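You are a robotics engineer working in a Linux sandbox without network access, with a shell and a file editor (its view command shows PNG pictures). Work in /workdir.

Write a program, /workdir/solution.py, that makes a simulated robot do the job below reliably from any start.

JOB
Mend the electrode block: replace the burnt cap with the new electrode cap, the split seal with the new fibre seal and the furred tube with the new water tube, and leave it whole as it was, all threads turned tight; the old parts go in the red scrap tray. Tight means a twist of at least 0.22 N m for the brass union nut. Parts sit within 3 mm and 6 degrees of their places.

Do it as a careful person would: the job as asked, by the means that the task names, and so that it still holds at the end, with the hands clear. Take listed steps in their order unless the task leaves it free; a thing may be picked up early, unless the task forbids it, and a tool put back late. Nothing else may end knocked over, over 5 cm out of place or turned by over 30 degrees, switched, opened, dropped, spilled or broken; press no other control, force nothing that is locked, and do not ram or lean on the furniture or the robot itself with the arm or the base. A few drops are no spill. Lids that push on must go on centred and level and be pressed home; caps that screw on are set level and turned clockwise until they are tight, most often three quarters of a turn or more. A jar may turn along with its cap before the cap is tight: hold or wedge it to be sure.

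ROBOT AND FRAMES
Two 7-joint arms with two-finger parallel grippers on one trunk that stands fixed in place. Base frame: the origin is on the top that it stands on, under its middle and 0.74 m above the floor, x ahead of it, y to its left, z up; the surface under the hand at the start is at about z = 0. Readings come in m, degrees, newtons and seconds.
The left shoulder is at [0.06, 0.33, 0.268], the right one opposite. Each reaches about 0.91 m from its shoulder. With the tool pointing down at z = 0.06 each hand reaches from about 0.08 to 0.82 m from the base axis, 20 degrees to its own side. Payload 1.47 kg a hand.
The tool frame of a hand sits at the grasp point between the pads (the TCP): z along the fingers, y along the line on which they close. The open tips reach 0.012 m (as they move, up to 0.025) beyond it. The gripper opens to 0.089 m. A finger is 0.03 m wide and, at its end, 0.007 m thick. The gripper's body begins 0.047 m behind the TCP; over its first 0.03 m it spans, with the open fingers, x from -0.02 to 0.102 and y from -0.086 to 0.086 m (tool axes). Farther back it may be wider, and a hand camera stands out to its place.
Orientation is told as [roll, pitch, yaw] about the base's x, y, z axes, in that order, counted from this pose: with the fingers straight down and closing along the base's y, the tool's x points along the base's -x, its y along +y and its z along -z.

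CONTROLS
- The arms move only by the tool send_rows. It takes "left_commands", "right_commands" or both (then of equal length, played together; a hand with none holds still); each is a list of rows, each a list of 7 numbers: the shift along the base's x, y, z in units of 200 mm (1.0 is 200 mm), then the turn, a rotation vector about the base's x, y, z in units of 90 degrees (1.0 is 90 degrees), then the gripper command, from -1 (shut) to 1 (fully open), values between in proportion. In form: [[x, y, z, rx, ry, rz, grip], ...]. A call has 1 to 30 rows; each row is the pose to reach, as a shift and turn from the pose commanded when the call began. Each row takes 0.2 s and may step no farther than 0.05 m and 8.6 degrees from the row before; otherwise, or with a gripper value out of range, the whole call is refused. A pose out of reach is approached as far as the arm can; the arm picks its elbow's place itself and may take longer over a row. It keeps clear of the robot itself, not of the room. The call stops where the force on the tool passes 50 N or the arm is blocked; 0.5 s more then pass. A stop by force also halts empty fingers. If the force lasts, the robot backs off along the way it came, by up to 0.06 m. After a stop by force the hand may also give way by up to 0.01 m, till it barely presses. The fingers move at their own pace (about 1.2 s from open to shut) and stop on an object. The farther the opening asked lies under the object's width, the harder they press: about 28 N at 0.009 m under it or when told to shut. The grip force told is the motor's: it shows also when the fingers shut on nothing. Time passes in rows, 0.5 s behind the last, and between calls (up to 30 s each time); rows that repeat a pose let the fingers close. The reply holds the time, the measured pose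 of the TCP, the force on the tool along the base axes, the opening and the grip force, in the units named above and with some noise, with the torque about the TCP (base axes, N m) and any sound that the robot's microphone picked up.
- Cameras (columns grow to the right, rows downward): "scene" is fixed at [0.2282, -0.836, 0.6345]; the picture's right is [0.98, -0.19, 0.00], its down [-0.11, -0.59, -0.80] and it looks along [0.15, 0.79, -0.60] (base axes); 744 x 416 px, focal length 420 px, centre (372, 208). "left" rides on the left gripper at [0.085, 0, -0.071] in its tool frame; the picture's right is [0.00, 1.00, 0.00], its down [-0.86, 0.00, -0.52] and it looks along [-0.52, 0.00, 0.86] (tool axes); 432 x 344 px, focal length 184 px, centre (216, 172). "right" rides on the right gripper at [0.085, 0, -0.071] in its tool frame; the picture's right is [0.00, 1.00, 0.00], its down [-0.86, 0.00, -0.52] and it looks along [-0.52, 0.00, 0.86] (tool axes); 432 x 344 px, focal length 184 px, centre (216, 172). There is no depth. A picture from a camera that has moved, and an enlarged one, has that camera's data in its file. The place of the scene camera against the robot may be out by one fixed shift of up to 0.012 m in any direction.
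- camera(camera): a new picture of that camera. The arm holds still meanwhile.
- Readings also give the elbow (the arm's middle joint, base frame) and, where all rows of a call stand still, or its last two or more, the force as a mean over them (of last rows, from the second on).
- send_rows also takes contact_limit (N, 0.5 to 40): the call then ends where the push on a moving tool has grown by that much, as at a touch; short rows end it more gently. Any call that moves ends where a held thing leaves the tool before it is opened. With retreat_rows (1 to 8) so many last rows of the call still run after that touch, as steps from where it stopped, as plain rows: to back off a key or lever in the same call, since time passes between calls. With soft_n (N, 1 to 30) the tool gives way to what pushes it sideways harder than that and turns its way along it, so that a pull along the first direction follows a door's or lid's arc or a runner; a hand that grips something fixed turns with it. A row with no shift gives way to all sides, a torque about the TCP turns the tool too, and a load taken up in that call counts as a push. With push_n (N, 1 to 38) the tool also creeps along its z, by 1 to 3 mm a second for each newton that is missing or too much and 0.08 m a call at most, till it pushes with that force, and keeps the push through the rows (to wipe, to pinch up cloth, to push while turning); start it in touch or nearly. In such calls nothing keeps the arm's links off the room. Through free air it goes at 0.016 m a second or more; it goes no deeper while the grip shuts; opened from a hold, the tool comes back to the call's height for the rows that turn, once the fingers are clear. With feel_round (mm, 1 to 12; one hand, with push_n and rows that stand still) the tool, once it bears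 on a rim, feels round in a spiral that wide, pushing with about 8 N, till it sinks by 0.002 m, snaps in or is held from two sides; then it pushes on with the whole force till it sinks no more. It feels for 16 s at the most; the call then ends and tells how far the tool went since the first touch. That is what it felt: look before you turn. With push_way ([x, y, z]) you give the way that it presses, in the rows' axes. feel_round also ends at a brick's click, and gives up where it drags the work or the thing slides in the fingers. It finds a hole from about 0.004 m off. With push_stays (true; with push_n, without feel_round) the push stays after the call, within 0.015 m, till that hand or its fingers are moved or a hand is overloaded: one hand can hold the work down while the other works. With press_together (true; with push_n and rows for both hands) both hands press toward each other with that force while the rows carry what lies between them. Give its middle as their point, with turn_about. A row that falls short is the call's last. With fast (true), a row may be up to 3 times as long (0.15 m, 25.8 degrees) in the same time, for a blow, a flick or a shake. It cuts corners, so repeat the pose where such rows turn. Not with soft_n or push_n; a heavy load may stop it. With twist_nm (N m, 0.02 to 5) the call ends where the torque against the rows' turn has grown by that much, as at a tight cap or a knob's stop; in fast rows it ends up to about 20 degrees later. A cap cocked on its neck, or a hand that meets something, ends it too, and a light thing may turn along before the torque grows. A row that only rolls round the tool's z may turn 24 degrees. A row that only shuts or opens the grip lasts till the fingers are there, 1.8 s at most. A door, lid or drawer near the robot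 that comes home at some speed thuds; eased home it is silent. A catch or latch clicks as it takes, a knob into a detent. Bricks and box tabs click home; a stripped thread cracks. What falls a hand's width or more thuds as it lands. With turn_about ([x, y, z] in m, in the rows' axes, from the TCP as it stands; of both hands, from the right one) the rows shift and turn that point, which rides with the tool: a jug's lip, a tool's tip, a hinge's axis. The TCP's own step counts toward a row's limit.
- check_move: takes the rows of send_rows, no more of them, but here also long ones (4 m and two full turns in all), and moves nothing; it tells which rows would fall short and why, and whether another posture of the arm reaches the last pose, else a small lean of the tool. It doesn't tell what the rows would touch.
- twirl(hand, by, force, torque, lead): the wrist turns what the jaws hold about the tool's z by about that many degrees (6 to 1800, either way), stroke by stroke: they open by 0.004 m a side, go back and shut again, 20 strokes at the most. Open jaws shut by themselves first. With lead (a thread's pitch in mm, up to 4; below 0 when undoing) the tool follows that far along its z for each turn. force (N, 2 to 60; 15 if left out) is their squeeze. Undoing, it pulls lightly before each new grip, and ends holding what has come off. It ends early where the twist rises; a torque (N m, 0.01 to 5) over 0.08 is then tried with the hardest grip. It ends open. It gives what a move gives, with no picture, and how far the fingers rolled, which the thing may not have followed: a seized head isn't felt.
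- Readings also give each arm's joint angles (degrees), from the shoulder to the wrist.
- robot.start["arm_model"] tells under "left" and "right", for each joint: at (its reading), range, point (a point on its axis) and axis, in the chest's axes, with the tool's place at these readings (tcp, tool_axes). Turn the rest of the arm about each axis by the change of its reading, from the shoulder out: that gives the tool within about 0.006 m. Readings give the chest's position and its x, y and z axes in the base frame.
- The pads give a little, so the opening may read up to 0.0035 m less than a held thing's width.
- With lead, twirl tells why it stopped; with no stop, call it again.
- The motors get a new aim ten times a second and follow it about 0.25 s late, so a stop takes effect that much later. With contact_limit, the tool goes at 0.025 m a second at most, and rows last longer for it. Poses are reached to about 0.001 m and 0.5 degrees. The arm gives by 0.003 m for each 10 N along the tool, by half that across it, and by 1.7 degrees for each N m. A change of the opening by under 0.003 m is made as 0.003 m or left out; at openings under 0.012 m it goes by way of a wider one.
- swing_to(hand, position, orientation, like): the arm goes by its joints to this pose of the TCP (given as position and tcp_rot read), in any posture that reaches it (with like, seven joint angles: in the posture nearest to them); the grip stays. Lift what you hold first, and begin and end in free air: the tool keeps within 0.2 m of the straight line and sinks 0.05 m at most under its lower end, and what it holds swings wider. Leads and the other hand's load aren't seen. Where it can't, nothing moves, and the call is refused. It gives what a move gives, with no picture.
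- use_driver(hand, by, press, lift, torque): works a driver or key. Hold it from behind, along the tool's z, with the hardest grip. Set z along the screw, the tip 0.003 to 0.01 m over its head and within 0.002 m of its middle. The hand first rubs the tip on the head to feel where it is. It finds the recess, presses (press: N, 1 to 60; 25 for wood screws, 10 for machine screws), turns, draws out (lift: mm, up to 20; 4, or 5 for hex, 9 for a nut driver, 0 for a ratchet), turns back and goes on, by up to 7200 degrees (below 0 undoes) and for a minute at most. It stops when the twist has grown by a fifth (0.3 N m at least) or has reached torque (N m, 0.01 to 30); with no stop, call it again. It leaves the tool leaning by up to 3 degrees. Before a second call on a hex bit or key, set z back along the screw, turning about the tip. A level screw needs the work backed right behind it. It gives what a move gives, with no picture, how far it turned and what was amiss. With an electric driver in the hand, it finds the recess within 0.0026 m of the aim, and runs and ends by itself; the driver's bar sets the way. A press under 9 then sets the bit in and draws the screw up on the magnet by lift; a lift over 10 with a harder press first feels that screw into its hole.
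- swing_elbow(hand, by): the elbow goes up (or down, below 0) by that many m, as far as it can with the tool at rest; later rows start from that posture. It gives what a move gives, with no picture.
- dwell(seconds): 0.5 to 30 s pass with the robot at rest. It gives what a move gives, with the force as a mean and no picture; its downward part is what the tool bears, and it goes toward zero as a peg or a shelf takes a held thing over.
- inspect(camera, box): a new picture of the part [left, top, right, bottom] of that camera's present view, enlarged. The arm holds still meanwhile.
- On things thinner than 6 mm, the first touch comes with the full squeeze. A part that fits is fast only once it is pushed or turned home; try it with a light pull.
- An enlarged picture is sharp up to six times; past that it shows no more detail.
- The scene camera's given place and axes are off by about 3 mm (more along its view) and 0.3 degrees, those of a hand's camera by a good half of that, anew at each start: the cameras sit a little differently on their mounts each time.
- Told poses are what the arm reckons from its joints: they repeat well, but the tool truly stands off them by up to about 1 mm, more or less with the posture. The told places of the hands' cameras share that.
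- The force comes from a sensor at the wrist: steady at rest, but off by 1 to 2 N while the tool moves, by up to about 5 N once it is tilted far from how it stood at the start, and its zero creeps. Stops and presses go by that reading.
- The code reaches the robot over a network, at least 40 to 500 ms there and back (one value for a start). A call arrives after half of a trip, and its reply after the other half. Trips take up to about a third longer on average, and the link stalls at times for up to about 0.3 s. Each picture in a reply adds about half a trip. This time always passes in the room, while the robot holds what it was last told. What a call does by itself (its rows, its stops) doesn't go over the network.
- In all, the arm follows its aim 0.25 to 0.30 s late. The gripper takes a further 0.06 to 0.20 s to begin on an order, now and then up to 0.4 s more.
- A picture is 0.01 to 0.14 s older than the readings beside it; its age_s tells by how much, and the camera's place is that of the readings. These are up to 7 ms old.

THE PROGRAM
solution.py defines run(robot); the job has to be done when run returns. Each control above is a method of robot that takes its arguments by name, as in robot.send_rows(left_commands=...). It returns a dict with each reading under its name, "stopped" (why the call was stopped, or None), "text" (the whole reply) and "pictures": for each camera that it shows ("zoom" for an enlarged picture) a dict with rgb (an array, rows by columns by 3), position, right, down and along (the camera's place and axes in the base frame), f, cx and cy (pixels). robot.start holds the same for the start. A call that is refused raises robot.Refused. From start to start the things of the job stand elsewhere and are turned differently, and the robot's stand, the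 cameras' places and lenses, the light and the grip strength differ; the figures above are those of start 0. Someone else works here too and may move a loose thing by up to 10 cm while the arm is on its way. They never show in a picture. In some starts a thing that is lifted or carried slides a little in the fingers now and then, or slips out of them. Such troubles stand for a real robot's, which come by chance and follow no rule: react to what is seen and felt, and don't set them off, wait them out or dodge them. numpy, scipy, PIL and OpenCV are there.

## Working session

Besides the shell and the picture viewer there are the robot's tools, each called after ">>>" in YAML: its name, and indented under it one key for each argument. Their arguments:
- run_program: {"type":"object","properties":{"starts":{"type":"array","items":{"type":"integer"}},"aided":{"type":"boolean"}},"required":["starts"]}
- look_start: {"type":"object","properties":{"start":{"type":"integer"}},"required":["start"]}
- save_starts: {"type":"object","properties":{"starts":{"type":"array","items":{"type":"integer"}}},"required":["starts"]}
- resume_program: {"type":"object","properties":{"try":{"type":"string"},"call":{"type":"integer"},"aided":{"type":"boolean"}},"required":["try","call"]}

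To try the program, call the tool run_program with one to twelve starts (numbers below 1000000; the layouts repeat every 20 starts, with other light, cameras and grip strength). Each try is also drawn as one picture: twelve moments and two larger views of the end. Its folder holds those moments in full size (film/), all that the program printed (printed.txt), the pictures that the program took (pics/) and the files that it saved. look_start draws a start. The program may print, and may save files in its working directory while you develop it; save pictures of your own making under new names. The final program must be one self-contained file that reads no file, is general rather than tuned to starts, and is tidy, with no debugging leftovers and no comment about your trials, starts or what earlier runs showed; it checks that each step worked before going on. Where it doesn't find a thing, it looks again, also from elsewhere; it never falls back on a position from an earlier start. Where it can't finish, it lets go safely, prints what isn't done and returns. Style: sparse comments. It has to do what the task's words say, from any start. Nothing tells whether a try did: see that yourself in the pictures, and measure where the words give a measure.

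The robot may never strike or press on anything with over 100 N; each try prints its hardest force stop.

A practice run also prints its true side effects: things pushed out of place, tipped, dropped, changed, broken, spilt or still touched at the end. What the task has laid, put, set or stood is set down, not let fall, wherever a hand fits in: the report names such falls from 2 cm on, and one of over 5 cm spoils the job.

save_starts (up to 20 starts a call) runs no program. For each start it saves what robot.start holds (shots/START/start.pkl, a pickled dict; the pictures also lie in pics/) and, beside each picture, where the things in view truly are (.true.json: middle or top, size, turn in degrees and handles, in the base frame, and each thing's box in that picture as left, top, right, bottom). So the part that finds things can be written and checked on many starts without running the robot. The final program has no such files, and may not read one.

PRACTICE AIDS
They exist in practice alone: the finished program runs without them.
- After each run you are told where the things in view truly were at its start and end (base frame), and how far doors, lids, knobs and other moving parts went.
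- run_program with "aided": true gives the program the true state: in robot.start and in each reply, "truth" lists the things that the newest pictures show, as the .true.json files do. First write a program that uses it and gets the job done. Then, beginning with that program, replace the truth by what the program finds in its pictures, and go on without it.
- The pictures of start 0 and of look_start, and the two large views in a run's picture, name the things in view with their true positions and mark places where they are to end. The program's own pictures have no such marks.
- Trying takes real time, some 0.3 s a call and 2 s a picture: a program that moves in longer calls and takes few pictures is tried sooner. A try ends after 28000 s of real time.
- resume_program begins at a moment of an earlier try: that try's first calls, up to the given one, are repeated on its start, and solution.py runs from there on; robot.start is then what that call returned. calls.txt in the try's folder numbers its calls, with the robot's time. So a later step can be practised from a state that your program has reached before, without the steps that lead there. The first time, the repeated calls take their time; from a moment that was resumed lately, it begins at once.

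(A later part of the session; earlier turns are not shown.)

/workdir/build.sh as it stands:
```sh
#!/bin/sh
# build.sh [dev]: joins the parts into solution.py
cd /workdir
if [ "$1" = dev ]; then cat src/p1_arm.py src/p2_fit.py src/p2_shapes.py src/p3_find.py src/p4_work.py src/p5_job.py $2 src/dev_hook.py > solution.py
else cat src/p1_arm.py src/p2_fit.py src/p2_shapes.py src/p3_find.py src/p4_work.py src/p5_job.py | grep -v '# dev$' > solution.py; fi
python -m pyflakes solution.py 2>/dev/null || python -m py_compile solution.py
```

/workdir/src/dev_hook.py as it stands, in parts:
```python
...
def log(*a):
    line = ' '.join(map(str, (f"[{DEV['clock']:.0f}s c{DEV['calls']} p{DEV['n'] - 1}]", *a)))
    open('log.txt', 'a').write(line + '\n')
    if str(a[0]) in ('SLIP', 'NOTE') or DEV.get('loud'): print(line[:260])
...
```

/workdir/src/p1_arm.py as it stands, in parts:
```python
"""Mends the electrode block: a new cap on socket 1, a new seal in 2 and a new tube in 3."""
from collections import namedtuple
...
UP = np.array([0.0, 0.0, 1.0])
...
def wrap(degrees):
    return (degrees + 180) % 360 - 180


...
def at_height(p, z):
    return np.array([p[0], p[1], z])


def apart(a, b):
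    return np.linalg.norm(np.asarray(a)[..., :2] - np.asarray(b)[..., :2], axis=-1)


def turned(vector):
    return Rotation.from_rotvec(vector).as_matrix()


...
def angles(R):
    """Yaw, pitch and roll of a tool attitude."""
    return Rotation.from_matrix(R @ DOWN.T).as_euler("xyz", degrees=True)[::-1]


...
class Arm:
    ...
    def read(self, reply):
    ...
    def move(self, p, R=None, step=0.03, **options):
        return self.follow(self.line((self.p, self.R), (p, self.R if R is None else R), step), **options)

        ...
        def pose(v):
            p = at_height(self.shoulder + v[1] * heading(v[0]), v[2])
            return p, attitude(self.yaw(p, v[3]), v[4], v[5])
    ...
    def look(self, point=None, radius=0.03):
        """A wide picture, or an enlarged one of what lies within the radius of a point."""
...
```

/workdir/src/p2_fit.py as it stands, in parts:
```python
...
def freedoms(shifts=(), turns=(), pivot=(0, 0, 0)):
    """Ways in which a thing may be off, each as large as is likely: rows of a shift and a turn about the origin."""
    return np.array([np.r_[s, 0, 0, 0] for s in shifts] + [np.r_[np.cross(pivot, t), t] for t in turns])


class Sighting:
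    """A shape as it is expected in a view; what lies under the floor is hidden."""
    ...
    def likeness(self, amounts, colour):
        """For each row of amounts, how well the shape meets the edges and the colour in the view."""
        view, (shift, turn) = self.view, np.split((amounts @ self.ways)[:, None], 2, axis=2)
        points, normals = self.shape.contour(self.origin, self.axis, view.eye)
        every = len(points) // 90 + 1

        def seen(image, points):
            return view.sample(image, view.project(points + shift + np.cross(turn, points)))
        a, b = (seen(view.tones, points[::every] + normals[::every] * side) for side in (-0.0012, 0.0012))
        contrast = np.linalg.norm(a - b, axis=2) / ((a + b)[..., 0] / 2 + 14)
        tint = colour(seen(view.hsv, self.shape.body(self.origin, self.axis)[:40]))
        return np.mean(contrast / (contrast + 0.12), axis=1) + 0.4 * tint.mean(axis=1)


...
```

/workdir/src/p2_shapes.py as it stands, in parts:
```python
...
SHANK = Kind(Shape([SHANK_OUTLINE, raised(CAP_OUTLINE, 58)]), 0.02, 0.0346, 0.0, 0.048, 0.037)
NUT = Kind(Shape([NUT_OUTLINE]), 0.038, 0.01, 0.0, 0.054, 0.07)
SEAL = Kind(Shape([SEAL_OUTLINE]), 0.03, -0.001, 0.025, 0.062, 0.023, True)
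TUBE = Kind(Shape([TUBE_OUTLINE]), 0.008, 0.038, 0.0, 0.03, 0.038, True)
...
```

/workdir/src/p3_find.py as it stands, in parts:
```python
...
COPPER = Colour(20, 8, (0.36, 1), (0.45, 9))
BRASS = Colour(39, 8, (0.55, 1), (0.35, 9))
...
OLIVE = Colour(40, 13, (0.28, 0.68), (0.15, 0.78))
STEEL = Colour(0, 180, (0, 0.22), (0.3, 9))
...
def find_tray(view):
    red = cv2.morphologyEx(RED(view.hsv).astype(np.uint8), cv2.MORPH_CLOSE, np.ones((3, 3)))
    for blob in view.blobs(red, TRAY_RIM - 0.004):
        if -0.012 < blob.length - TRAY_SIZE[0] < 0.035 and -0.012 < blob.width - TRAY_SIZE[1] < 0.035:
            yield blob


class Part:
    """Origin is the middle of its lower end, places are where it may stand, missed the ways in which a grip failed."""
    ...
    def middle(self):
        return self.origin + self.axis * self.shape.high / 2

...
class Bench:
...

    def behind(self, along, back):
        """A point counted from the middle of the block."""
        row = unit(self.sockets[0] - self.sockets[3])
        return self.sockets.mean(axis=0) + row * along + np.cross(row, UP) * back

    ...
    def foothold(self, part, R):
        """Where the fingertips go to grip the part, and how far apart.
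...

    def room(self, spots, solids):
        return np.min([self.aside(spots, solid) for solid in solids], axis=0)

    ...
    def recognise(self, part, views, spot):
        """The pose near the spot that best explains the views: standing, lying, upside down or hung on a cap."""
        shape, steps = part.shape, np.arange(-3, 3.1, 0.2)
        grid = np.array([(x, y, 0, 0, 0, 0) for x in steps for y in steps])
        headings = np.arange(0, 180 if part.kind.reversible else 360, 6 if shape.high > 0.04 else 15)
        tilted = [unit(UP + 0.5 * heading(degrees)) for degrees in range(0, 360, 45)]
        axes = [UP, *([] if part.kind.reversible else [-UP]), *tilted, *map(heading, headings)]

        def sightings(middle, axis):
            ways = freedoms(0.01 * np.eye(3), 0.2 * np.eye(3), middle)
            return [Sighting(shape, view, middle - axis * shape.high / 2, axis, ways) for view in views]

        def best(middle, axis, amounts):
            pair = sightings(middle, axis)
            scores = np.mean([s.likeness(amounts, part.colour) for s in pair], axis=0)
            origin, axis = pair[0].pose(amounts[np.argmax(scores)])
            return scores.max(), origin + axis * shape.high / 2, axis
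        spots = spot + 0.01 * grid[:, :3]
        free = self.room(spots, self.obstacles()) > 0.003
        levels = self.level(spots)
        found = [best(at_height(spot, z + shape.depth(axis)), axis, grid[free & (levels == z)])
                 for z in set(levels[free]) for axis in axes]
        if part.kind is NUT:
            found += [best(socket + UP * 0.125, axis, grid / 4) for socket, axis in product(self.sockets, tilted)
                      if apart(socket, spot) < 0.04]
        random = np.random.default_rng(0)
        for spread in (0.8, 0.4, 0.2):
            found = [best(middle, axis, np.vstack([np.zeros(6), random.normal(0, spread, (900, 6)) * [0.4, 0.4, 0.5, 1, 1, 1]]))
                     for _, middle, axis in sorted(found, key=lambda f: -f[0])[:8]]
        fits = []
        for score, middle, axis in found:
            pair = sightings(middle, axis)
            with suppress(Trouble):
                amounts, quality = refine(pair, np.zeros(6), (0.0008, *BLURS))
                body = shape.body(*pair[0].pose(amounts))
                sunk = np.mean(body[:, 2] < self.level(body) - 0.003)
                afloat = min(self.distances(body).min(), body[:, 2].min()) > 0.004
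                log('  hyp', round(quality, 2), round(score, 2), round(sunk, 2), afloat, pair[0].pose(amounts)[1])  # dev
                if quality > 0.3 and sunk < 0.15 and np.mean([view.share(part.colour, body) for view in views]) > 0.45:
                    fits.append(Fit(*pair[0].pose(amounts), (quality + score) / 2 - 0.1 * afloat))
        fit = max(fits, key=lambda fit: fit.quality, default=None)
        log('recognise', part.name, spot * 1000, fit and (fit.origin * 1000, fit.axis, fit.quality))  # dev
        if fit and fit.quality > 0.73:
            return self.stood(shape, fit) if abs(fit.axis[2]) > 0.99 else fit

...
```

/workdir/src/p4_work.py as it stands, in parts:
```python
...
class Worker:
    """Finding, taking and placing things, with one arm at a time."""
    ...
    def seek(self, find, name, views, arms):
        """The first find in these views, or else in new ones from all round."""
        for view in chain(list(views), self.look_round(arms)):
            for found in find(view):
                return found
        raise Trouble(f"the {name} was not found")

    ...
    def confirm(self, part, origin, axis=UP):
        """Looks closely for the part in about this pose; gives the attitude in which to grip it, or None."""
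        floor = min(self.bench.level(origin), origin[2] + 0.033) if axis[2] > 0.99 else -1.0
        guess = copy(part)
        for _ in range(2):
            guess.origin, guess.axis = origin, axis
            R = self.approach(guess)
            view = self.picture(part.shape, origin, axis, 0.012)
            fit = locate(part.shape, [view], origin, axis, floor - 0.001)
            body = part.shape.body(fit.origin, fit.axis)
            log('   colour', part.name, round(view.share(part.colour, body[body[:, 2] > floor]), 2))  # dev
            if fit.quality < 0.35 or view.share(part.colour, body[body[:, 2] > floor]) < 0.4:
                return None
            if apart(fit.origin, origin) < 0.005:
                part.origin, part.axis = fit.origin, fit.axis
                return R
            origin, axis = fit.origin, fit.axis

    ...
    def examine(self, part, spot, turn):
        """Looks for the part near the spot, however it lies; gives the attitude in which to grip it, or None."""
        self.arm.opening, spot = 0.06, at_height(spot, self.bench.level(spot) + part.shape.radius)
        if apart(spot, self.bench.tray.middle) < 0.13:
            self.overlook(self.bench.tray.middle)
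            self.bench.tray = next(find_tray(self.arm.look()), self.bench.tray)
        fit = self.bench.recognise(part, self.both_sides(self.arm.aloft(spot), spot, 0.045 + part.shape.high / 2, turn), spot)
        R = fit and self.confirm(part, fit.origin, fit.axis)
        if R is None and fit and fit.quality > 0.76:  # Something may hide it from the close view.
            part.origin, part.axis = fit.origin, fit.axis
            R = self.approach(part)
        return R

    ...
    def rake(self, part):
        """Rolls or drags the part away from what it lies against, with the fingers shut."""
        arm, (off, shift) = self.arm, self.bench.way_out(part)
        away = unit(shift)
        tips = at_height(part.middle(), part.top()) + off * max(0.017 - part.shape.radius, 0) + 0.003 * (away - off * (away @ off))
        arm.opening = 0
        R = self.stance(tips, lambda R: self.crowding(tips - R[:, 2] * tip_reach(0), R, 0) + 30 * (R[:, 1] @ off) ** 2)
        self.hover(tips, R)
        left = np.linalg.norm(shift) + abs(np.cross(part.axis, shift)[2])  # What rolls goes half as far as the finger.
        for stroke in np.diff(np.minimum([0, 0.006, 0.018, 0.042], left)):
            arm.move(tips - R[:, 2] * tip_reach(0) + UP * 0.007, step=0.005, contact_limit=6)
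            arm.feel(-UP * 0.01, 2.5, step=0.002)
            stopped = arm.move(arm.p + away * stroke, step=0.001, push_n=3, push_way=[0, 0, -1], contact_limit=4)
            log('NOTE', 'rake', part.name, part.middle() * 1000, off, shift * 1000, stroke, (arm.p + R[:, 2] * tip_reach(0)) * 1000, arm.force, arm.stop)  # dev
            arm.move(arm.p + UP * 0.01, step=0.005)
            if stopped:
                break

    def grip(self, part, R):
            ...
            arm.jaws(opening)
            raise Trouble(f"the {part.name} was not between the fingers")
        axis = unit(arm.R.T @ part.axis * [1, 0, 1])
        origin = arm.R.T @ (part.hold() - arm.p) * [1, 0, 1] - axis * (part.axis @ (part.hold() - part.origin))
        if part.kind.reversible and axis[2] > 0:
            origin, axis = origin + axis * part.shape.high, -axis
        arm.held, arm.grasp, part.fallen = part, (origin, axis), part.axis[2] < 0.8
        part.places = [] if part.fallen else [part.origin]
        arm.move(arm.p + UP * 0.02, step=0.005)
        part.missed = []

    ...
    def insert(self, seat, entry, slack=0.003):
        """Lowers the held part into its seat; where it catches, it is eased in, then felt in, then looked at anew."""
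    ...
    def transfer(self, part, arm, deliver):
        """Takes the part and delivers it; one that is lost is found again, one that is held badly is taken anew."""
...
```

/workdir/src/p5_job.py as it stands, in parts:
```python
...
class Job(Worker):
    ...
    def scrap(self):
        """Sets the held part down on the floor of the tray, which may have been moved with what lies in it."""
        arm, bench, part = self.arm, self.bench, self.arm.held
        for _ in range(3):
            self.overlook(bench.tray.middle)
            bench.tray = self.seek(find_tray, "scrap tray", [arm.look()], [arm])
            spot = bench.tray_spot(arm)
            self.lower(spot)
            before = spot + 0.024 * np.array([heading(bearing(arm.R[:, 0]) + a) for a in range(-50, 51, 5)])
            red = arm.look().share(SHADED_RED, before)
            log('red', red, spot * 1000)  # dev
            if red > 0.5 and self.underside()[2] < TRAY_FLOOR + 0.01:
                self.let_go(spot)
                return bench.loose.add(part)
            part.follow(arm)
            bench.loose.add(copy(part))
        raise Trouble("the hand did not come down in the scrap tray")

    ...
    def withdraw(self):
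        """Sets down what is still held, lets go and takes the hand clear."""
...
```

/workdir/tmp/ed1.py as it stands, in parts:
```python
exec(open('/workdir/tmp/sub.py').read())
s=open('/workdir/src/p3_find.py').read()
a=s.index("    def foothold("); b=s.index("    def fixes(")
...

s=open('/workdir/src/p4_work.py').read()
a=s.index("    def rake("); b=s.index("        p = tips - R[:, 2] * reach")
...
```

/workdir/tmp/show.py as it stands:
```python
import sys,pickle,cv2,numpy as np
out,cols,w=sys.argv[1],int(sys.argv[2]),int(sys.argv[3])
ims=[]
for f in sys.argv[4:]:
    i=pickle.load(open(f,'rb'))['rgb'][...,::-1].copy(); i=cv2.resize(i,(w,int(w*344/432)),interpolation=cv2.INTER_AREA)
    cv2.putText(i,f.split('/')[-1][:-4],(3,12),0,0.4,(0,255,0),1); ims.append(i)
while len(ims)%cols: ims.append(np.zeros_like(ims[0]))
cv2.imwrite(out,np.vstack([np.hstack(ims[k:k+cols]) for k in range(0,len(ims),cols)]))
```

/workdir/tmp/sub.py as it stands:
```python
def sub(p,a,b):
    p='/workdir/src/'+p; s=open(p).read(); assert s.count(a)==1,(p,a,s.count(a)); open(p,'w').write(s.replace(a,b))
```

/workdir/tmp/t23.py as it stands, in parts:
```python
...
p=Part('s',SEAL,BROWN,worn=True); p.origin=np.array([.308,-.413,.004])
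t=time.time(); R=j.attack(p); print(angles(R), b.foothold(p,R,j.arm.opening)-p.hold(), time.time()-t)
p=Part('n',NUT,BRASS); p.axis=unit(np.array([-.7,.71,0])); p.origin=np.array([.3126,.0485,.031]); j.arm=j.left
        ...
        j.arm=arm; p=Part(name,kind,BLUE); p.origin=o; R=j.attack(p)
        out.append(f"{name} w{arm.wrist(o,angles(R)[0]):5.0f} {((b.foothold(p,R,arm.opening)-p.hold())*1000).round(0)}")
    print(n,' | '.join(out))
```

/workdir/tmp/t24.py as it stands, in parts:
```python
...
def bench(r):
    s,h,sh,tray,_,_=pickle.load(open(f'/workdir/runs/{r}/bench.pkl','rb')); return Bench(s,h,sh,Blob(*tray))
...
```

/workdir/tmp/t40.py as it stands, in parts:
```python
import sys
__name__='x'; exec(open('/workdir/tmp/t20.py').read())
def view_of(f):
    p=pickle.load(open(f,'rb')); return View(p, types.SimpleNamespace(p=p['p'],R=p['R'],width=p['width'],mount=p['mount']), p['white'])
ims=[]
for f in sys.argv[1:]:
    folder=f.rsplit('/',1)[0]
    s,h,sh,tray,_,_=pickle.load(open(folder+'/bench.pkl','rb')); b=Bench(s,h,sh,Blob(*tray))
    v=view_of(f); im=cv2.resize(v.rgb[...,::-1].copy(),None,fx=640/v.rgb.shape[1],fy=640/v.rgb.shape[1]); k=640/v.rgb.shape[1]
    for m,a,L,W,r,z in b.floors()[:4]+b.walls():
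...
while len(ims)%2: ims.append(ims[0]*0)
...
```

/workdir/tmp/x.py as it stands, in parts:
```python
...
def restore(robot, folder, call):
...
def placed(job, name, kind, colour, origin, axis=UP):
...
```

```bash
cd /workdir && cat > tmp/ed2.py <<'E'
exec(open('/workdir/tmp/sub.py').read())
sub('p4_work.py','for stroke in np.diff(np.minimum([0, 0.006, 0.018, 0.042], left)):','for stroke in np.trim_zeros(np.diff(np.minimum([0, 0.006, 0.018, 0.042], left))):')
sub('p4_work.py','if axis[2] > 0.99 else -1.0\n','if axis[2] > 0.99 else self.bench.rim(part, origin, axis)\n')
sub('p4_work.py','''        arm.move(arm.p + UP * 0.02, step=0.005)
        part.missed = []''','''        arm.move(arm.p + (UP if part.fallen else part.axis) * 0.02, step=0.005)
        part.missed = []''')
sub('p3_find.py','''    def room(self, spots, solids):''','''    def rim(self, part, origin, axis):
        """The height under which a tube is hidden if it leans in the open socket."""
        inside = self.open is not None and apart(origin, self.sockets[self.open]) < 0.018 and 0.04 < origin[2] < 0.058
        return SEAL.seat + SEAL.shape.high if part.kind is TUBE and inside and axis[2] > 0.7 else -1.0

    def room(self, spots, solids):''')
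sub('p3_find.py','''            ways = freedoms(0.01 * np.eye(3), 0.2 * np.eye(3), middle)
            return [Sighting(shape, view, middle - axis * shape.high / 2, axis, ways) for view in views]''','''            ways, origin = freedoms(0.01 * np.eye(3), 0.2 * np.eye(3), middle), middle - axis * shape.high / 2
            return [Sighting(shape, view, origin, axis, ways, self.rim(part, origin, axis)) for view in views]''')
sub('p3_find.py','''        if part.kind is NUT:
            found += [best(socket + UP * 0.125, axis, grid / 4) for socket, axis in product(self.sockets, tilted)
                      if apart(socket, spot) < 0.04]''','''        for kind, z in ((NUT, 0.125), (TUBE, 0.072)):
            found += [best(at_height(socket, z), axis, grid / 3) for socket, axis in product(self.sockets, tilted)
                      if part.kind is kind and apart(socket, spot) < 0.04]''')
sub('p3_find.py','''standing, lying, upside down or hung on a cap."""''','''standing, lying, upside down or caught on a socket."""''')
sub('p3_find.py','''                body = shape.body(*pair[0].pose(amounts))
''','''                body = shape.body(*pair[0].pose(amounts))
                body = body[body[:, 2] > pair[0].floor]
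''')
sub('p2_fit.py','''        every = len(points) // 90 + 1

''','''        shown, body = points[:, 2] > self.floor, self.shape.body(self.origin, self.axis)
        points, normals, every = points[shown], normals[shown], shown.sum() // 90 + 1

''')
sub('p2_fit.py','self.shape.body(self.origin, self.axis)[:40]','body[body[:, 2] > self.floor][:40]')
# tray contents move with the tray
sub('p3_find.py','''    def behind(self, along, back):''','''    def move_tray(self, tray):
        """Takes in the place of the tray; if it has been moved, so has what lies in it."""
        turn = turned(UP * np.radians(wrap(2 * (tray.heading - self.tray.heading)) / 2))
        for part in self.loose:
            if part.worn and apart(tray.middle, self.tray.middle) > 0.01:
                part.origin, part.axis = tray.middle + turn @ (part.origin - self.tray.middle), turn @ part.axis
        self.tray = tray

    def behind(self, along, back):''')
sub('p4_work.py','self.bench.tray = next(find_tray(self.arm.look()), self.bench.tray)','self.bench.move_tray(next(find_tray(self.arm.look()), self.bench.tray))')
sub('p5_job.py','bench.tray = self.seek(find_tray, "scrap tray", [arm.look()], [arm])','bench.move_tray(self.seek(find_tray, "scrap tray", [arm.look()], [arm]))')
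sub('p1_arm.py','"""Mends the electrode block: a new cap on socket 1, a new seal in 2 and a new tube in 3."""','"""Mends the electrode block: renews the burnt cap, the split seal and the furred tube, and scraps the old ones."""')
E
python tmp/ed2.py && sed -i 's/b.foothold(p,R,j.arm.opening)-/b.foothold(p,R)[0]-/g; s/b.foothold(p,R,arm.opening)-p.hold())\*1000).round(0)}/b.foothold(p,R)[0]-p.hold())*1000).round(0)} {b.foothold(p,R)[1]*1000:.0f}/' tmp/t23.py && python tmp/t23.py; cat tmp/t30.py
```

```text
[131.468   0.      0.   ] [-0.006  0.007  0.011] 0.670886754989624
[-8.2  0.   0. ] [-0.009  0.001 -0.007]
0 cap w -120 [0. 0. 0.] 36 | seal w  -20 [0. 0. 0.] 46 | old w  -90 [0. 0. 0.] 46 | tube w -115 [0. 0. 0.] 24
1 cap w -100 [0. 0. 0.] 36 | seal w  -30 [0. 0. 0.] 46 | old w  -85 [0. 0. 0.] 46 | tube w -105 [0. 0. 0.] 24
2 cap w   -0 [0. 0. 3.] 36 | seal w    0 [0. 0. 0.] 46 | old w  -85 [0. 0. 0.] 46 | tube w -105 [0. 0. 0.] 24
3 cap w -125 [0. 0. 0.] 36 | seal w   15 [0. 0. 0.] 46 | old w  -85 [0. 0. 0.] 46 | tube w -105 [0. 0. 0.] 24
4 cap w -120 [0. 0. 0.] 36 | seal w   10 [0. 0. 0.] 46 | old w  -85 [0. 0. 0.] 46 | tube w -110 [0. 0. 0.] 24
5 cap w -120 [0. 0. 0.] 36 | seal w   -5 [0. 0. 0.] 46 | old w  -85 [0. 0. 0.] 46 | tube w -105 [0. 0. 0.] 24
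6 cap w    0 [0. 0. 2.] 36 | seal w  -45 [0. 0. 0.] 46 | old w  -75 [0. 0. 0.] 46 | tube w  -95 [0. 0. 0.] 24
7 cap w  -85 [0. 0. 0.] 36 | seal w  -10 [0. 0. 0.] 46 | old w  -95 [0. 0. 0.] 46 | tube w -120 [0. 0. 0.] 24
8 cap w    0 [0. 0. 5.] 36 | seal w  -20 [0. 0. 0.] 46 | old w  -85 [0. 0. 0.] 46 | tube w -105 [0. 0. 0.] 24
9 cap w -130 [0. 0. 0.] 36 | seal w   15 [0. 0. 0.] 46 | old w  -85 [0. 0. 0.] 46 | tube w -105 [0. 0. 0.] 24
10 cap w -120 [0. 0. 0.] 36 | seal w  -50 [0. 0. 0.] 46 | old w  -85 [0. 0. 0.] 46 | tube w -105 [0. 0. 0.] 24
11 cap w  -60 [0. 0. 0.] 36 | seal w    5 [0. 0. 0.] 46 | old w  -85 [0. 0. 0.] 46 | tube w -110 [0. 0. 0.] 24
12 cap w    0 [0. 0. 4.] 36 | seal w    5 [0. 0. 0.] 46 | old w  -80 [0. 0. 0.] 46 | tube w -105 [0. 0. 0.] 24
13 cap w -135 [0. 0. 0.] 36 | seal w   10 [0. 0. 0.] 46 | old w  -95 [0. 0. 0.] 46 | tube w -120 [0. 0. 0.] 24
14 cap w -120 [0. 0. 0.] 36 | seal w   24 [0. 0. 0.] 46 | old w  -85 [0. 0. 0.] 46 | tube w -105 [0. 0. 0.] 24
15 cap w -120 [0. 0. 0.] 36 | seal w -110 [0. 0. 0.] 46 | old w -110 [0. 0. 0.] 46 | tube w -120 [0. 0. 0.] 24
16 cap w -160 [0. 0. 0.] 36 | seal w   15 [0. 0. 0.] 46 | old w -110 [0. 0. 0.] 46 | tube w -120 [0. 0. 0.] 24
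17 cap w -135 [0. 0. 0.] 36 | seal w  -15 [0. 0. 0.] 46 | old w  -80 [0. 0. 0.] 46 | tube w -100 [0. 0. 0.] 24
18 cap w -120 [0. 0. 0.] 36 | seal w   30 [0. 0. 0.] 46 | old w  -90 [0. 0. 0.] 46 | tube w -110 [0. 0. 0.] 24
19 cap w    0 [0. 0. 3.] 36 | seal w   -5 [0. 0. 0.] 46 | old w  -90 [0. 0. 0.] 46 | tube w -110 [0. 0. 0.] 24
import re,glob,collections
res=collections.defaultdict(list)
for f in sorted(glob.glob('runs/0[45]*/log.txt')):
    if int(f.split('/')[1][:3])<44: continue
    L=[l for l in open(f) if ' hyp ' not in l]
    for i,l in enumerate(L):
        m=re.search(r'recognise (\D+) \[.*float64\(([\d.]+)\)',l)
        if not m: continue
        out='none'
        for n in L[i+1:]:
            if 'recognise' in n: break
            g=re.search(r'\] grip (\D+) ([\d.]+) ([\d.]+)',n)
            if g: out='grip' if float(g[2])>0.004 else 'empty'; break
            if 'NOTE take' in n or 'rake' in n: out='tried'
        res[m[1],out].append((round(float(m[2]),2),f.split('/')[1]))
for k in sorted(res):
    v=sorted(res[k]); print(k,len(v),[a for a,b in v][:8],'..',[a for a,b in v][-4:], v[0][1] if k[1]=='grip' else v[-1][1])
```

```bash
cd /workdir && for x in "5 513" "15 402" "18 232" "2 388"; do set -- $x; echo "== $1"; awk -v c=$2 '$1>=c && $1<=c+3' runs/060_start$1/moves.txt | cut -c1-120; grep -E "locate|calibrate" runs/060_start$1/log.txt | awk -v c=$2 '{n=substr($2,2)+0; if (n<c) print}' | grep -E " 0\.[0-9 ]*\] off| -0\.[0-9 ]*\] off| 1[78]\.[0-9 ]*\] off" | cut -c1-70 | tail -5; done
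```

```text
== 5
513 1125.7 r catch<attempt<persist<transfer dwell {'seconds': 1.5} -> [ 220.9 -674.9  330.2] [   0.     0.  -124.8] F [ 
515 1127.8 l send<jaws<catch<attempt (1, ([0., 0., 0.])) {} -> [412.8 261.  212.7] [-0.1  0.  48.9] F [-0.3 -0.3  0.3] w
516 1130.0 l send<follow<follow<move (4, ([ -0.6 ,   0.07, -87.1 ])) {} -> [412.1 261.8 124.7] [ 0.   0.1 48.9] F [-0.3 
[517s c237 p64] locate [171.2  106.29  -0.22] off [-2.8  -1.71 -0.22] 
[664s c302 p77] locate [246.25  58.31   0.03] off [ 0.25 -1.69  0.03] 
[920s c422 p102] locate [244.71  58.31   0.01] off [-1.29 -1.69  0.01]
[946s c436 p104] locate [174.36 106.88  -0.38] off [ 0.36 -1.12 -0.38]
[1040s c481 p108] locate [400.33 -35.05  -0.08] off [ 0.23  0.16 -0.27
== 15
402 914.4 r catch<attempt<persist<transfer dwell {'seconds': 1.5} -> [ 220.7 -673.9  330.4] [   0.1   -0.2 -124.9] F [ 0
404 916.6 l send<jaws<catch<attempt (1, ([0., 0., 0.])) {} -> [ 387.6 -118.7  215.5] [ 0.   0.  22.6] F [ 0.1 -0.1  0.3]
405 917.9 l send<follow<follow<move (2, ([ -0.03,  -0.01, -37.5 ])) {} -> [ 387.8 -118.8  178.7] [-0.4 -0.2 36.3] F [ 0.
[358s c152 p38] locate [319.67 371.04   0.04] off [ 1.67 -0.96  0.04] 
[400s c175 p41] locate [380.97  39.5   18.13] off [-0.64 -0.71  0.13] 
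[407s c179 p43] locate [ 400.33 -164.94   -0.03] off [-0.02 -0.07 -0.0
[653s c290 p61] locate [ 281.9  -168.16   -0.36] off [-0.1  -0.16 -0.3
[752s c335 p65] locate [ 400.48 -235.04    0.23] off [ 0.24 -0.1   0.2
== 18
232 473.9 r catch<attempt<persist<transfer dwell {'seconds': 1.5} -> [ 220.5 -673.9  330.1] [  -0.2    0.1 -125. ] F [ 0
234 475.6 l send<jaws<catch<attempt (1, ([0., 0., 0.])) {} -> [423.7  13.2 212.5] [-0.1  0.1 40.6] F [-0.1 -0.5 -0.5] w 
235 476.6 l send<follow<follow<move (2, ([ -0.1 ,  -0.13, -34.5 ])) {} -> [423.8  13.8 177. ] [ 0.4 -0.1 48.8] F [-0.5 -
[152s c86 p27] locate [280.96 103.26  -0.52] off [-8.3   7.26 -0.  ] q
[356s c172 p43] locate [156.6   85.93   0.05] off [-5.4   1.93  0.05] 
[357s c174 p44] locate [156.06  86.15   0.05] off [-0.54  0.22  0.  ] 
[386s c193 p47] locate [525.67 212.66  18.13] off [3.42 0.53 0.13] q 1
[392s c197 p49] locate [398.96 -15.19   0.32] off [-0.17 -0.34  0.32] 
== 2
388 722.7 r catch<attempt<persist<transfer dwell {'seconds': 1.5} -> [400.  -35.1 215.2] [  0.1   0.1 -34.1] F [-0.2 -0.
390 723.9 r send<jaws<catch<attempt (1, ([0., 0., 0.])) {} -> [400.1 -35.1 215.2] [  0.1   0.1 -34.1] F [ 0.  -0.2 -0.3]
391 725.6 r send<follow<follow<move (3, ([  0.21,  -0.29, -62.54])) {} -> [400.9 -35.2 152.1] [  0.    0.1 -34.1] F [-0.
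[333s c172 p44] locate [178.99  61.66  -0.01] off [-7.01  1.66 -0.01] 
[360s c185 p50] locate [213.02 152.44   0.22] off [ 0.67 -0.46  0.22] 
[481s c252 p63] locate [379.32 246.44  17.91] off [ 0.04  0.53 -0.09] 
[532s c289 p69] locate [221.52 145.04   0.1 ] off [-0.48  1.04  0.1 ] 
[617s c339 p73] locate [399.72 -33.84  -0.38] off [-0.19  0.35  0.26] 
```

```bash
cd /workdir && cat > tmp/e11.py <<'E'

def run(robot):
    t = robot.start['clock']
    n, call, index, socket, nut, shank, lost = {
        1128: (5, 515, 2, [.4003, -.035], [.2823, -.0369], [.4124, .2612], [.4126, .2607, .151]),
        917: (15, 404, 2, [.4005, -.235], [.2823, -.1677], [.381, .0395], [.3876, -.1187, .152]),
        476: (18, 234, 1, [.399, -.0152], [.2824, .0123], [.5257, .2127], [.4236, .013, .152]),
        724: (2, 390, 2, [.3997, -.0338], [.2815, -.0354], [.4904, .2445], [.4002, -.0352, .152])}[min((1128, 917, 476, 724), key=lambda k: abs(k - t))]
    job = restore(robot, f'060_start{n}', call); b = job.bench; job.arm = job.right if n == 2 else job.left
    b.sockets[:] = np.r_[socket, 0] + np.outer(index - np.arange(4), [0, .07, 0]); b.open = index
    placed(job, 'nut', NUT, BRASS, [*nut, 0]); rack = np.array([*shank, .006])
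    if n in (15, 2): placed(job, 'shank', SHANK, COPPER, rack)
    part = Part('shank', SHANK, COPPER) if n in (5, 18) else Part('tube', TUBE, STEEL) if n == 15 else Part('furred tube', TUBE, OLIVE, worn=True)
    part.origin = np.array(lost)
    if n == 15: part.origin = np.array([.377, -.025, .152])
    deliver = job.scrap if n == 2 else (lambda: job.insert(b.sockets[2] + UP * TUBE.seat, TUBE.entry, .004)) if n == 15 else (lambda: job.insert(rack, .017, .005))
    job.transfer(part, job.arm, deliver)
    print('delivered')
    job.withdraw()
_grip = Worker.grip
def grip(self, part, R):
    log('NOTE', 'take', part.name, (part.middle() * 1000).round(), part.axis, angles(R).round(), [(v * 1000).round(1) for v in map(np.array, self.bench.foothold(part, R))])
    _grip(self, part, R)
Worker.grip = grip
E
cat tmp/rs.py tmp/e11.py > tmp/x.py && ./build.sh dev tmp/x.py
```

```text
(no output)
```

>>> resume_program:
  try: "060_start18"
  call: 234
  aided: true

```text
start 18: the program ran to its end; ended at 724 s after 112 calls; force stops 0; side effects: none; picture: runs/062_start18/film.png
truly, at the start (base frame, m): electrode shank middle [0.4, 0.055, 0.081], turned -90.0 degrees; fibre seal middle [0.318, 0.276, 0.028], turned -74.0 degrees; electrode shank middle [0.4, -0.015, 0.081], turned -90.0 degrees; water tube middle [0.452, 0.253, 0.032], turned -74.0 degrees; electrode shank middle [0.4, -0.085, 0.081], turned -90.0 degrees; electrode shank middle [0.4, -0.155, 0.081], turned -90.0 degrees; brass union nut middle [0.4, 0.055, 0.065], turned -90.0 degrees; electrode cap middle [0.29, 0.096, 0.011], turned 98.0 degrees; brass union nut middle [0.4, -0.015, 0.065], turned -90.0 degrees; electrode cap middle [0.4, -0.015, 0.117], turned -90.0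 degrees; brass union nut middle [0.4, -0.085, 0.065], turned -90.0 degrees; electrode cap middle [0.4, -0.085, 0.117], turned -90.0 degrees; brass union nut middle [0.4, -0.155, 0.065], turned -90.0 degrees; electrode cap middle [0.4, -0.155, 0.117], turned -90.0 degrees; burnt cap middle [0.4, 0.055, 0.117], turned -90.0 degrees; scrap tray top [0.221, -0.124, 0.004], turned -105.0 degrees
truly, at the end (base frame, m): electrode shank middle [0.4, 0.055, 0.081], turned -90.0 degrees; water tube middle [0.4, -0.015, 0.056], turned -91.0 degrees; fibre seal middle [0.318, 0.276, 0.028], turned -74.0 degrees; electrode shank middle [0.526, 0.212, 0.04], turned -4.0 degrees; water tube middle [0.452, 0.253, 0.032], turned -74.0 degrees; electrode shank middle [0.4, -0.085, 0.081], turned -90.0 degrees; electrode shank middle [0.4, -0.155, 0.081], turned -90.0 degrees; brass union nut middle [0.4, 0.055, 0.065], turned -90.0 degrees; electrode cap middle [0.4, 0.055, 0.118], turned -67.0 degrees; brass union nut middle [0.284, 0.017, 0.011], turned 127.0 degrees; electrode cap middle [0.526, 0.212, 0.075], turned -4.0 degrees; brass union nut middle [0.4, -0.085, 0.065], turned -90.0 degrees; electrode cap middle [0.4, -0.085, 0.117], turned -90.0 degrees; brass union nut middle [0.4, -0.155, 0.065], turned -90.0 degrees; electrode cap middle [0.4, -0.155, 0.117], turned -90.0 degrees; burnt cap middle [0.235, -0.118, 0.014], turned 23.0 degrees
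[529s c21 p7] NOTE take shank [290. -36.  12.] [ 0.99 -0.05 -0.09] [-3.  0.  0.] [array([304.8, -36.8,  24.4]), np.float64(26.0)]
[540s c25 p7] NOTE rake shank [289.82 -35.99  11.62] [0.26 0.97 0.  ] [3.86 4.6  0.  ] 0.006 [292.9 -31.9  22.3] [-0.1 -0.2 -0.4] stopped in row 4 (left hand): the force on the tool changed by as much as was asked; the commanded pose now lies on the row's line
Trying again: the shank lay too close to a wall.
[564s c35 p11] NOTE take shank [290. -34.  11.] [ 1.   -0.06 -0.07] [-3.  0.  0.] [array([304.9, -34.6,  12.4]), np.float64(26.5)]
Trying again: the fingers met something at the shank.
[589s c46 p15] NOTE take shank [290. -34.  12.] [ 1.   -0.06 -0.07] [-3.  0.  0.] [array([305.1, -34.6,  12.4]), np.float64(26.5)]
[605s c53 p15] NOTE rake shank [290.12 -33.69  11.78] [0.26 0.97 0.  ] [5.91 1.04 0.  ] 0.006 [296.4 -31.9  21.8] [ 0.1 -0.2 -0.3] stopped in row 5 (left hand): the force on the tool changed by as much as was asked; the commanded pose now lies on the row's lin
Trying again: the fingers met something at the shank.
[629s c62 p19] NOTE take shank [290. -33.  12.] [ 1.   -0.06 -0.07] [27.  0.  0.] [array([305.1, -34.4,   4.5]), np.float64(36.0)]
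[663s c79 p22] NOTE take shank [256.  84.  12.] [ 0.59  0.8  -0.09] [54. 45. -0.] [array([258.3,  86.7,  11.7]), np.float64(36.0)]
[680s c86 p22] NOTE short [167.   89.8 129.6] [166.69  90.22  81.33] [ 78.2 -46.   26.  180.6 -47.5  43.5 -63.7]
[695s c95 p23] NOTE take shank [184.  84.  40.] [0. 0. 1.] [-3.  0.  0.] [array([183.9,  84. ,  34.7]), np.float64(36.0)]
delivered
```

>>> resume_program:
  try: "060_start15"
  call: 404
  aided: true

```text
start 15: the program crashed; ended at 1245 s after 123 calls; force stops 0; side effects: none; picture: runs/063_start15/film.png
truly, at the start (base frame, m): electrode shank middle [0.4, -0.095, 0.081], turned -90.0 degrees; fibre seal middle [0.179, 0.122, 0.028], turned -79.0 degrees; electrode shank middle [0.4, -0.165, 0.081], turned -90.0 degrees; water tube middle [0.311, 0.087, 0.032], turned -79.0 degrees; electrode shank middle [0.4, -0.235, 0.081], turned -90.0 degrees; electrode shank middle [0.4, -0.305, 0.081], turned -90.0 degrees; brass union nut middle [0.4, -0.095, 0.065], turned -90.0 degrees; electrode cap middle [0.229, -0.222, 0.011], turned -137.0 degrees; brass union nut middle [0.4, -0.165, 0.065], turned -90.0 degrees; electrode cap middle [0.4, -0.165, 0.117], turned -90.0 degrees; brass union nut middle [0.4, -0.235, 0.065], turned -90.0 degrees; electrode cap middle [0.4, -0.235, 0.117], turned -90.0 degrees; brass union nut middle [0.4, -0.305, 0.065], turned -90.0 degrees; electrode cap middle [0.4, -0.305, 0.117], turned -90.0 degrees; burnt cap middle [0.4, -0.095, 0.117], turned -90.0 degrees; scrap tray top [0.36, -0.539, 0.004], turned -113.0 degrees
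truly, at the end (base frame, m): electrode shank middle [0.4, -0.095, 0.081], turned -90.0 degrees; fibre seal middle [0.4, -0.165, 0.064], turned -44.0 degrees; electrode shank middle [0.4, -0.166, 0.081], turned -98.0 degrees; water tube middle [0.377, -0.022, 0.004], turned -77.0 degrees; fibre seal middle [0.4, -0.235, 0.064], turned -90.0 degrees; electrode shank middle [0.381, 0.039, 0.04], turned -109.0 degrees; electrode shank middle [0.4, -0.305, 0.081], turned -90.0 degrees; brass union nut middle [0.4, -0.095, 0.065], turned -90.0 degrees; electrode cap middle [0.4, -0.095, 0.117], turned -24.0 degrees; brass union nut middle [0.4, -0.165, 0.065], turned 145.0 degrees; electrode cap middle [0.4, -0.166, 0.117], turned -98.0 degrees; brass union nut middle [0.282, -0.168, 0.011], turned 112.0 degrees; electrode cap middle [0.381, 0.039, 0.075], turned -109.0 degrees; brass union nut middle [0.4, -0.305, 0.065], turned -90.0 degrees; electrode cap middle [0.4, -0.305, 0.117], turned -90.0 degrees; burnt cap middle [0.358, -0.577, 0.015], turned 141.0 degrees
ng again: the tube lay too close to a wall.
[1164s c93 p23] NOTE take tube [378. -21.   3.] [0.98 0.22 0.  ] [37.  0.  0.] [array([377.7, -21.2,  12.4]), np.float64(24.0)]
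[1182s c98 p23] NOTE rake tube [377.68 -21.18   2.57] [0. 1. 0.] [-1.04  5.91  0.  ] 0.006 [376.6  -7.7   7.1] [-0.2 -1.8  0.3] stopped in row 6 (left hand): the force on the tool changed by as much as was asked; the commanded pose now lies on the row's line, 
Trying again: the tube lay too close to a wall.
[1196s c105 p26] NOTE take tube [377. -21.   4.] [-0.98 -0.22 -0.  ] [37.  0.  0.] [array([376.9, -21.4,  12.4]), np.float64(24.0)]
[1213s c110 p26] NOTE rake tube [376.94 -21.43   3.67] [0. 1. 0.] [-1.04  5.91  0.  ] 0.006 [377.1  -7.5   7. ] [-0.2 -1.7  0.2] stopped in row 4 (left hand): the force on the tool changed by as much as was asked; the commanded pose now lies on the row's line,
Trying again: the tube lay too close to a wall.
[1227s c117 p29] NOTE take tube [377. -21.   3.] [ 0.97  0.22 -0.02] [37.  0.  0.] [array([377.1, -21.2,  12.4]), np.float64(24.0)]
[1243s c122 p29] NOTE rake tube [377.14 -21.18   2.82] [0. 1. 0.] [-1.04  5.91  0.  ] 0.006 [376.7  -7.8  16. ] [-1.  -2.   0.6] stopped in row 4 (left hand): the force on the tool changed by as much as was asked; the commanded pose now lies on the row's line,
Traceback (most recent call last):
  File "solution.py", line 1679, in run
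    _run(Spy(robot))
    ~~~~^^^^^^^^^^^^
  File "solution.py", line 1629, in run
    job.transfer(part, job.arm, deliver)
    ~~~~~~~~~~~~^^^^^^^^^^^^^^^^^^^^^^^^
  File "solution.py", line 1348, in transfer
    self.persist(attempt, 10)
    ~~~~~~~~~~~~^^^^^^^^^^^^^
  File "solution.py", line 1315, in persist
    return step()
  File "solution.py", line 1339, in attempt
    self.fetch(part, arm)
    ~~~~~~~~~~^^^^^^^^^^^
  File "solution.py", line 1177, in fetch
    self.grip(part, self.find(part, arm))
    ~~~~~~~~~^^^^^^^^^^^^^^^^^^^^^^^^^^^^
  File "solution.py", line 1426, in grip
    super().grip(part, R)
    ~~~~~~~~~~~~^^^^^^^^^
  File "solution.py", line 1635, in grip
    _grip(self, part, R)
    ~~~~~^^^^^^^^^^^^^^^
  File "solution.py", line 1209, in grip
    raise Trouble(f"the {part.name} lay too close to a wall")
<run_path>.Trouble: the tube lay too close to a wall
```

```bash
cd /workdir && grep -E "NOTE" runs/063_start15/log.txt | cut -c1-170 | head -8; grep -E "rake" runs/063_start15/moves.txt | cut -c1-60,100-260 | sed -n '1,12p'; echo; grep -E "grip<" runs/062_start18/moves.txt | cut -c1-230 | sed -n '7,14p'; python tmp/show.py tmp/a.png 3 480 runs/062_start18/007_*.pkl runs/062_start18/011_*.pkl runs/062_start18/019_*.pkl
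```

```text
[934s c6 p2] NOTE take tube [377. -25.   4.] [-0.97 -0.22  0.02] [17.  0.  0.] [array([377.3, -25. ,  12.4]), np.float64(24.0)]
[953s c11 p2] NOTE rake tube [377.25 -25.03   3.89] [0. 1. 0.] [-2.85 10.63  0.  ] 0.006 [375.7 -10.    7.2] [-0.3 -0.5  0.9] stopped in row 5 (left hand): the force on t
[968s c18 p5] NOTE take tube [377. -25.   5.] [0.98 0.22 0.  ] [17.  0.  0.] [array([377.1, -25.1,  12.4]), np.float64(24.0)]
[987s c23 p5] NOTE rake tube [377.08 -25.05   4.68] [0. 1. 0.] [-2.85 10.63  0.  ] 0.006 [375.1  -8.3   7.6] [-0.1 -0.4  1.2] stopped in row 6 (left hand): the force on t
[1002s c30 p8] NOTE take tube [377. -22.   3.] [ 0.98  0.22 -0.  ] [12.  0.  0.] [array([391.8, -18.7,   0.4]), np.float64(14.5)]
[1027s c39 p11] NOTE take tube [377. -22.   3.] [ 0.97  0.22 -0.01] [12.  0.  0.] [array([391.7, -18.8,   0.4]), np.float64(14.5)]
[1050s c47 p11] NOTE rake tube [377.09 -22.13   2.94] [0. 1. 0.] [-1.04  5.91  0.  ] 0.006 [376.1  -7.8   7. ] [ 0.1 -1.7  0.3] stopped in row 6 (left hand): the force on
[1065s c54 p14] NOTE take tube [377. -22.   3.] [ 0.97  0.22 -0.02] [12.  0.  0.] [array([391.7, -18.8,   0.4]), np.float64(14.5)]
9 948.5 l send<follow<move<rake (11, ([ -0.12,   0.37, -53.4.9  39.3] [ -0.1   0.  -92.5] F [-0.1 -0.3  0.4] w 0.0 23.2 j [ 51  18  -4 130   2  33 133] 
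11 952.6 l send<follow<move<rake (6, ([-1.55,  5.8 ,  0.  ]) 'contact_limit': 4} -> [375.7 -10.   31.6] [  0.   -0.3 -92.5] F [-0.3 -0.5  0.9] w 0.0 22.5 j [ 50  18  -3 130   2  31 133] stopped in row 5 (left hand): the f
12 954.1 l send<follow<move<rake (3, ([ 0.,  0., 10.])) {} -6] F [ 0.  -0.5 -0.2] w 0.0 23.0 j [ 51  17  -3 130   2  33 133] 
21 982.7 l send<follow<move<rake (11, ([ -0.3 ,   0.05, -54.1.7  40.1] [ -0.1   0.  -92.2] F [-0.2 -0.6  0.1] w 0.0 22.8 j [ 49  17  -1 130   1  33 134] 
23 987.1 l send<follow<move<rake (6, ([-1.55,  5.8 ,  0.  ]) 'contact_limit': 4} -> [375.1  -8.3  32. ] [  0.   -0.3 -92.2] F [-0.1 -0.4  1.2] w 0.0 22.5 j [ 48  18  -1 130   1  31 134] stopped in row 6 (left hand): the f
24 988.7 l send<follow<move<rake (3, ([ 0.,  0., 10.])) {} -3] F [-0.3 -0.4  0.1] w 0.0 22.4 j [ 48  17  -1 130   1  33 134] 
45 1046.2 l send<follow<move<rake (11, ([ -0.53,  -0.43, -53-9.4  38.3] [  0.1  -0.1 -91.9] F [-0.5 -0.4  0.4] w 0.0 22.8 j [ 46  18   0 130   0  32 135] 
47 1050.5 l send<follow<move<rake (6, ([-1.04,  5.91,  0.  ], 'contact_limit': 4} -> [376.1  -7.8  31.4] [  0.3  -0.5 -92.1] F [ 0.1 -1.7  0.3] w 0.0 21.8 j [ 46  18   0 131   0  31 135] stopped in row 6 (left hand): the 
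48 1052.1 l send<follow<move<rake (3, ([ 0.,  0., 10.])) {} . ] F [-0.3 -1.1  0.4] w 0.0 23.3 j [ 46  16   0 131   0  32 135] 
60 1084.5 l send<follow<move<rake (11, ([  0.07,  -0.32, -54-9.2  39.2] [  0.3   0.1 -92. ] F [-0.6 -0.4  0.3] w 0.0 22.4 j [ 44  17   3 130  -2  32 136] 
62 1088.6 l send<follow<move<rake (6, ([-1.04,  5.91,  0.  ], 'contact_limit': 4} -> [376.5  -8.1  31.5] [  0.5  -0.3 -92.1] F [-0.1 -0.7  0.9] w 0.0 21.6 j [ 44  18   3 131  -2  31 136] stopped in row 5 (left hand): the 
63 1090.2 l send<follow<move<rake (3, ([ 0.,  0., 10.])) {} .1] F [-0.4 -0.5  0. ] w 0.0 22.1 j [ 44  17   3 130  -2  32 136] 
```

View /workdir/tmp/a.png

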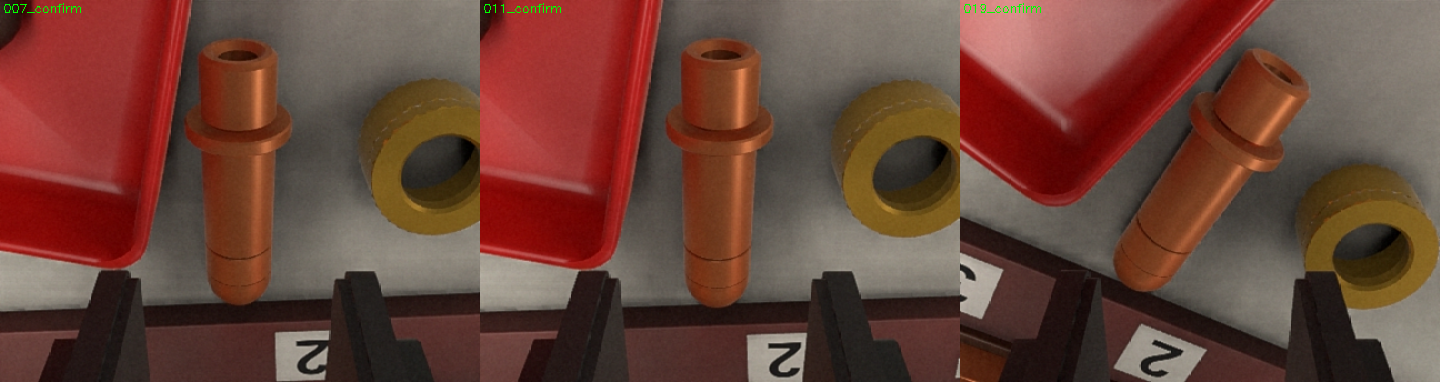

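```bash
cd /workdir && awk '$1>=30 && $1<=43' runs/063_start15/moves.txt | cut -c1-260 | sed 's/j \[[^]]*\]//' ; python tmp/t40.py runs/063_start15/008_*.pkl runs/063_start15/011_*.pkl 2>&1 | tail -1; cp runs/060_start15/bench.pkl runs/063_start15/;  python tmp/t40.py runs/063_start15/008_*.pkl runs/063_start15/010_*.pkl
```

```text
31 1005.2 l send<follow<move<<genexpr> (5, ([ 14.95,   3.32, -19.  ])) {'contact_limit': 6} -> [391.6 -19.   69.2] [-0.2 -0.1 11.9] F [-0.5 -0.4  0.3] w 0.0147 0.0  
32 1007.6 l send<follow<move<<genexpr> (9, ([  0.15,   0.32, -43.6 ])) {'contact_limit': 6} -> [392.1 -19.2  47.6] [-0.1 -0.1 11.9] F [-0.6 -0.7  0.2] w 0.0147 0.1  stopped in row 7 (left hand): the force on the tool chang
33 1010.7 l send<follow<travel<both_sides (11, ([-14.97,  -2.81, 130.4 ])) {} -> [376.3 -21.7 177.8] [ 0.   0.1 42. ] F [-0.2 -0.3  0.1] w 0.0601 0.1  
35 1013.9 l send<roll<both_sides<examine (8, ([0., 0., 0.])) {} -> [376.7 -21.4 178.6] [   0.    -0.1 -137.6] F [-0.1 -0.4 -0.1] w 0.0601 0.0  
37 1025.2 l send<follow<travel<hover (30, ([ -0.02,  -0.97, -45.67])) {} -> [376.7 -21.7 132.9] [-0.1  0.1 11.5] F [-0.5 -0.6  0.5] w 0.0239 0.1  
38 1026.6 l send<follow<travel<hover (2, ([ -0.02,  -0.67, -45.04])) {} -> [377.  -23.1  88. ] [ 0.2 -0.5 12. ] F [-0.2 -0.3  0. ] w 0.0239 0.0  
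40 1029.3 l send<follow<move<<genexpr> (5, ([ 14.71,   4.3 , -18.8 ])) {'contact_limit': 6} -> [391.8 -18.6  68.6] [ 0.2  0.3 12.1] F [-0.5 -0.6  0.4] w 0.0147 0.1  
41 1031.5 l send<follow<move<<genexpr> (9, ([ -0.09,  -0.2 , -43.  ])) {'contact_limit': 6} -> [391.2 -19.   47.4] [ 0.3  0.2 12. ] F [-0.7 -0.6  1.2] w 0.0147 0.3  stopped in row 7 (left hand): the force on the tool chang
42 1032.9 l send<follow<move<travel (2, ([-14.11,  -3.13,  40.54])) {} -> [376.9 -21.3  87.7] [-0.5  0.2 11.5] F [-0.3 -0.1  0. ] w 0.0147 0.0  
43 1040.1 l send<follow<travel<hover (30, ([-0.24,  9.59, 90.3 ])) {} -> [376.7 -12.5 178.7] [  -0.1    0.  -146.2] F [-0.5 -0.1  0.1] w 0.0 23.1  
FileNotFoundError: [Errno 2] No such file or directory: 'runs/063_start15/bench.pkl'
```

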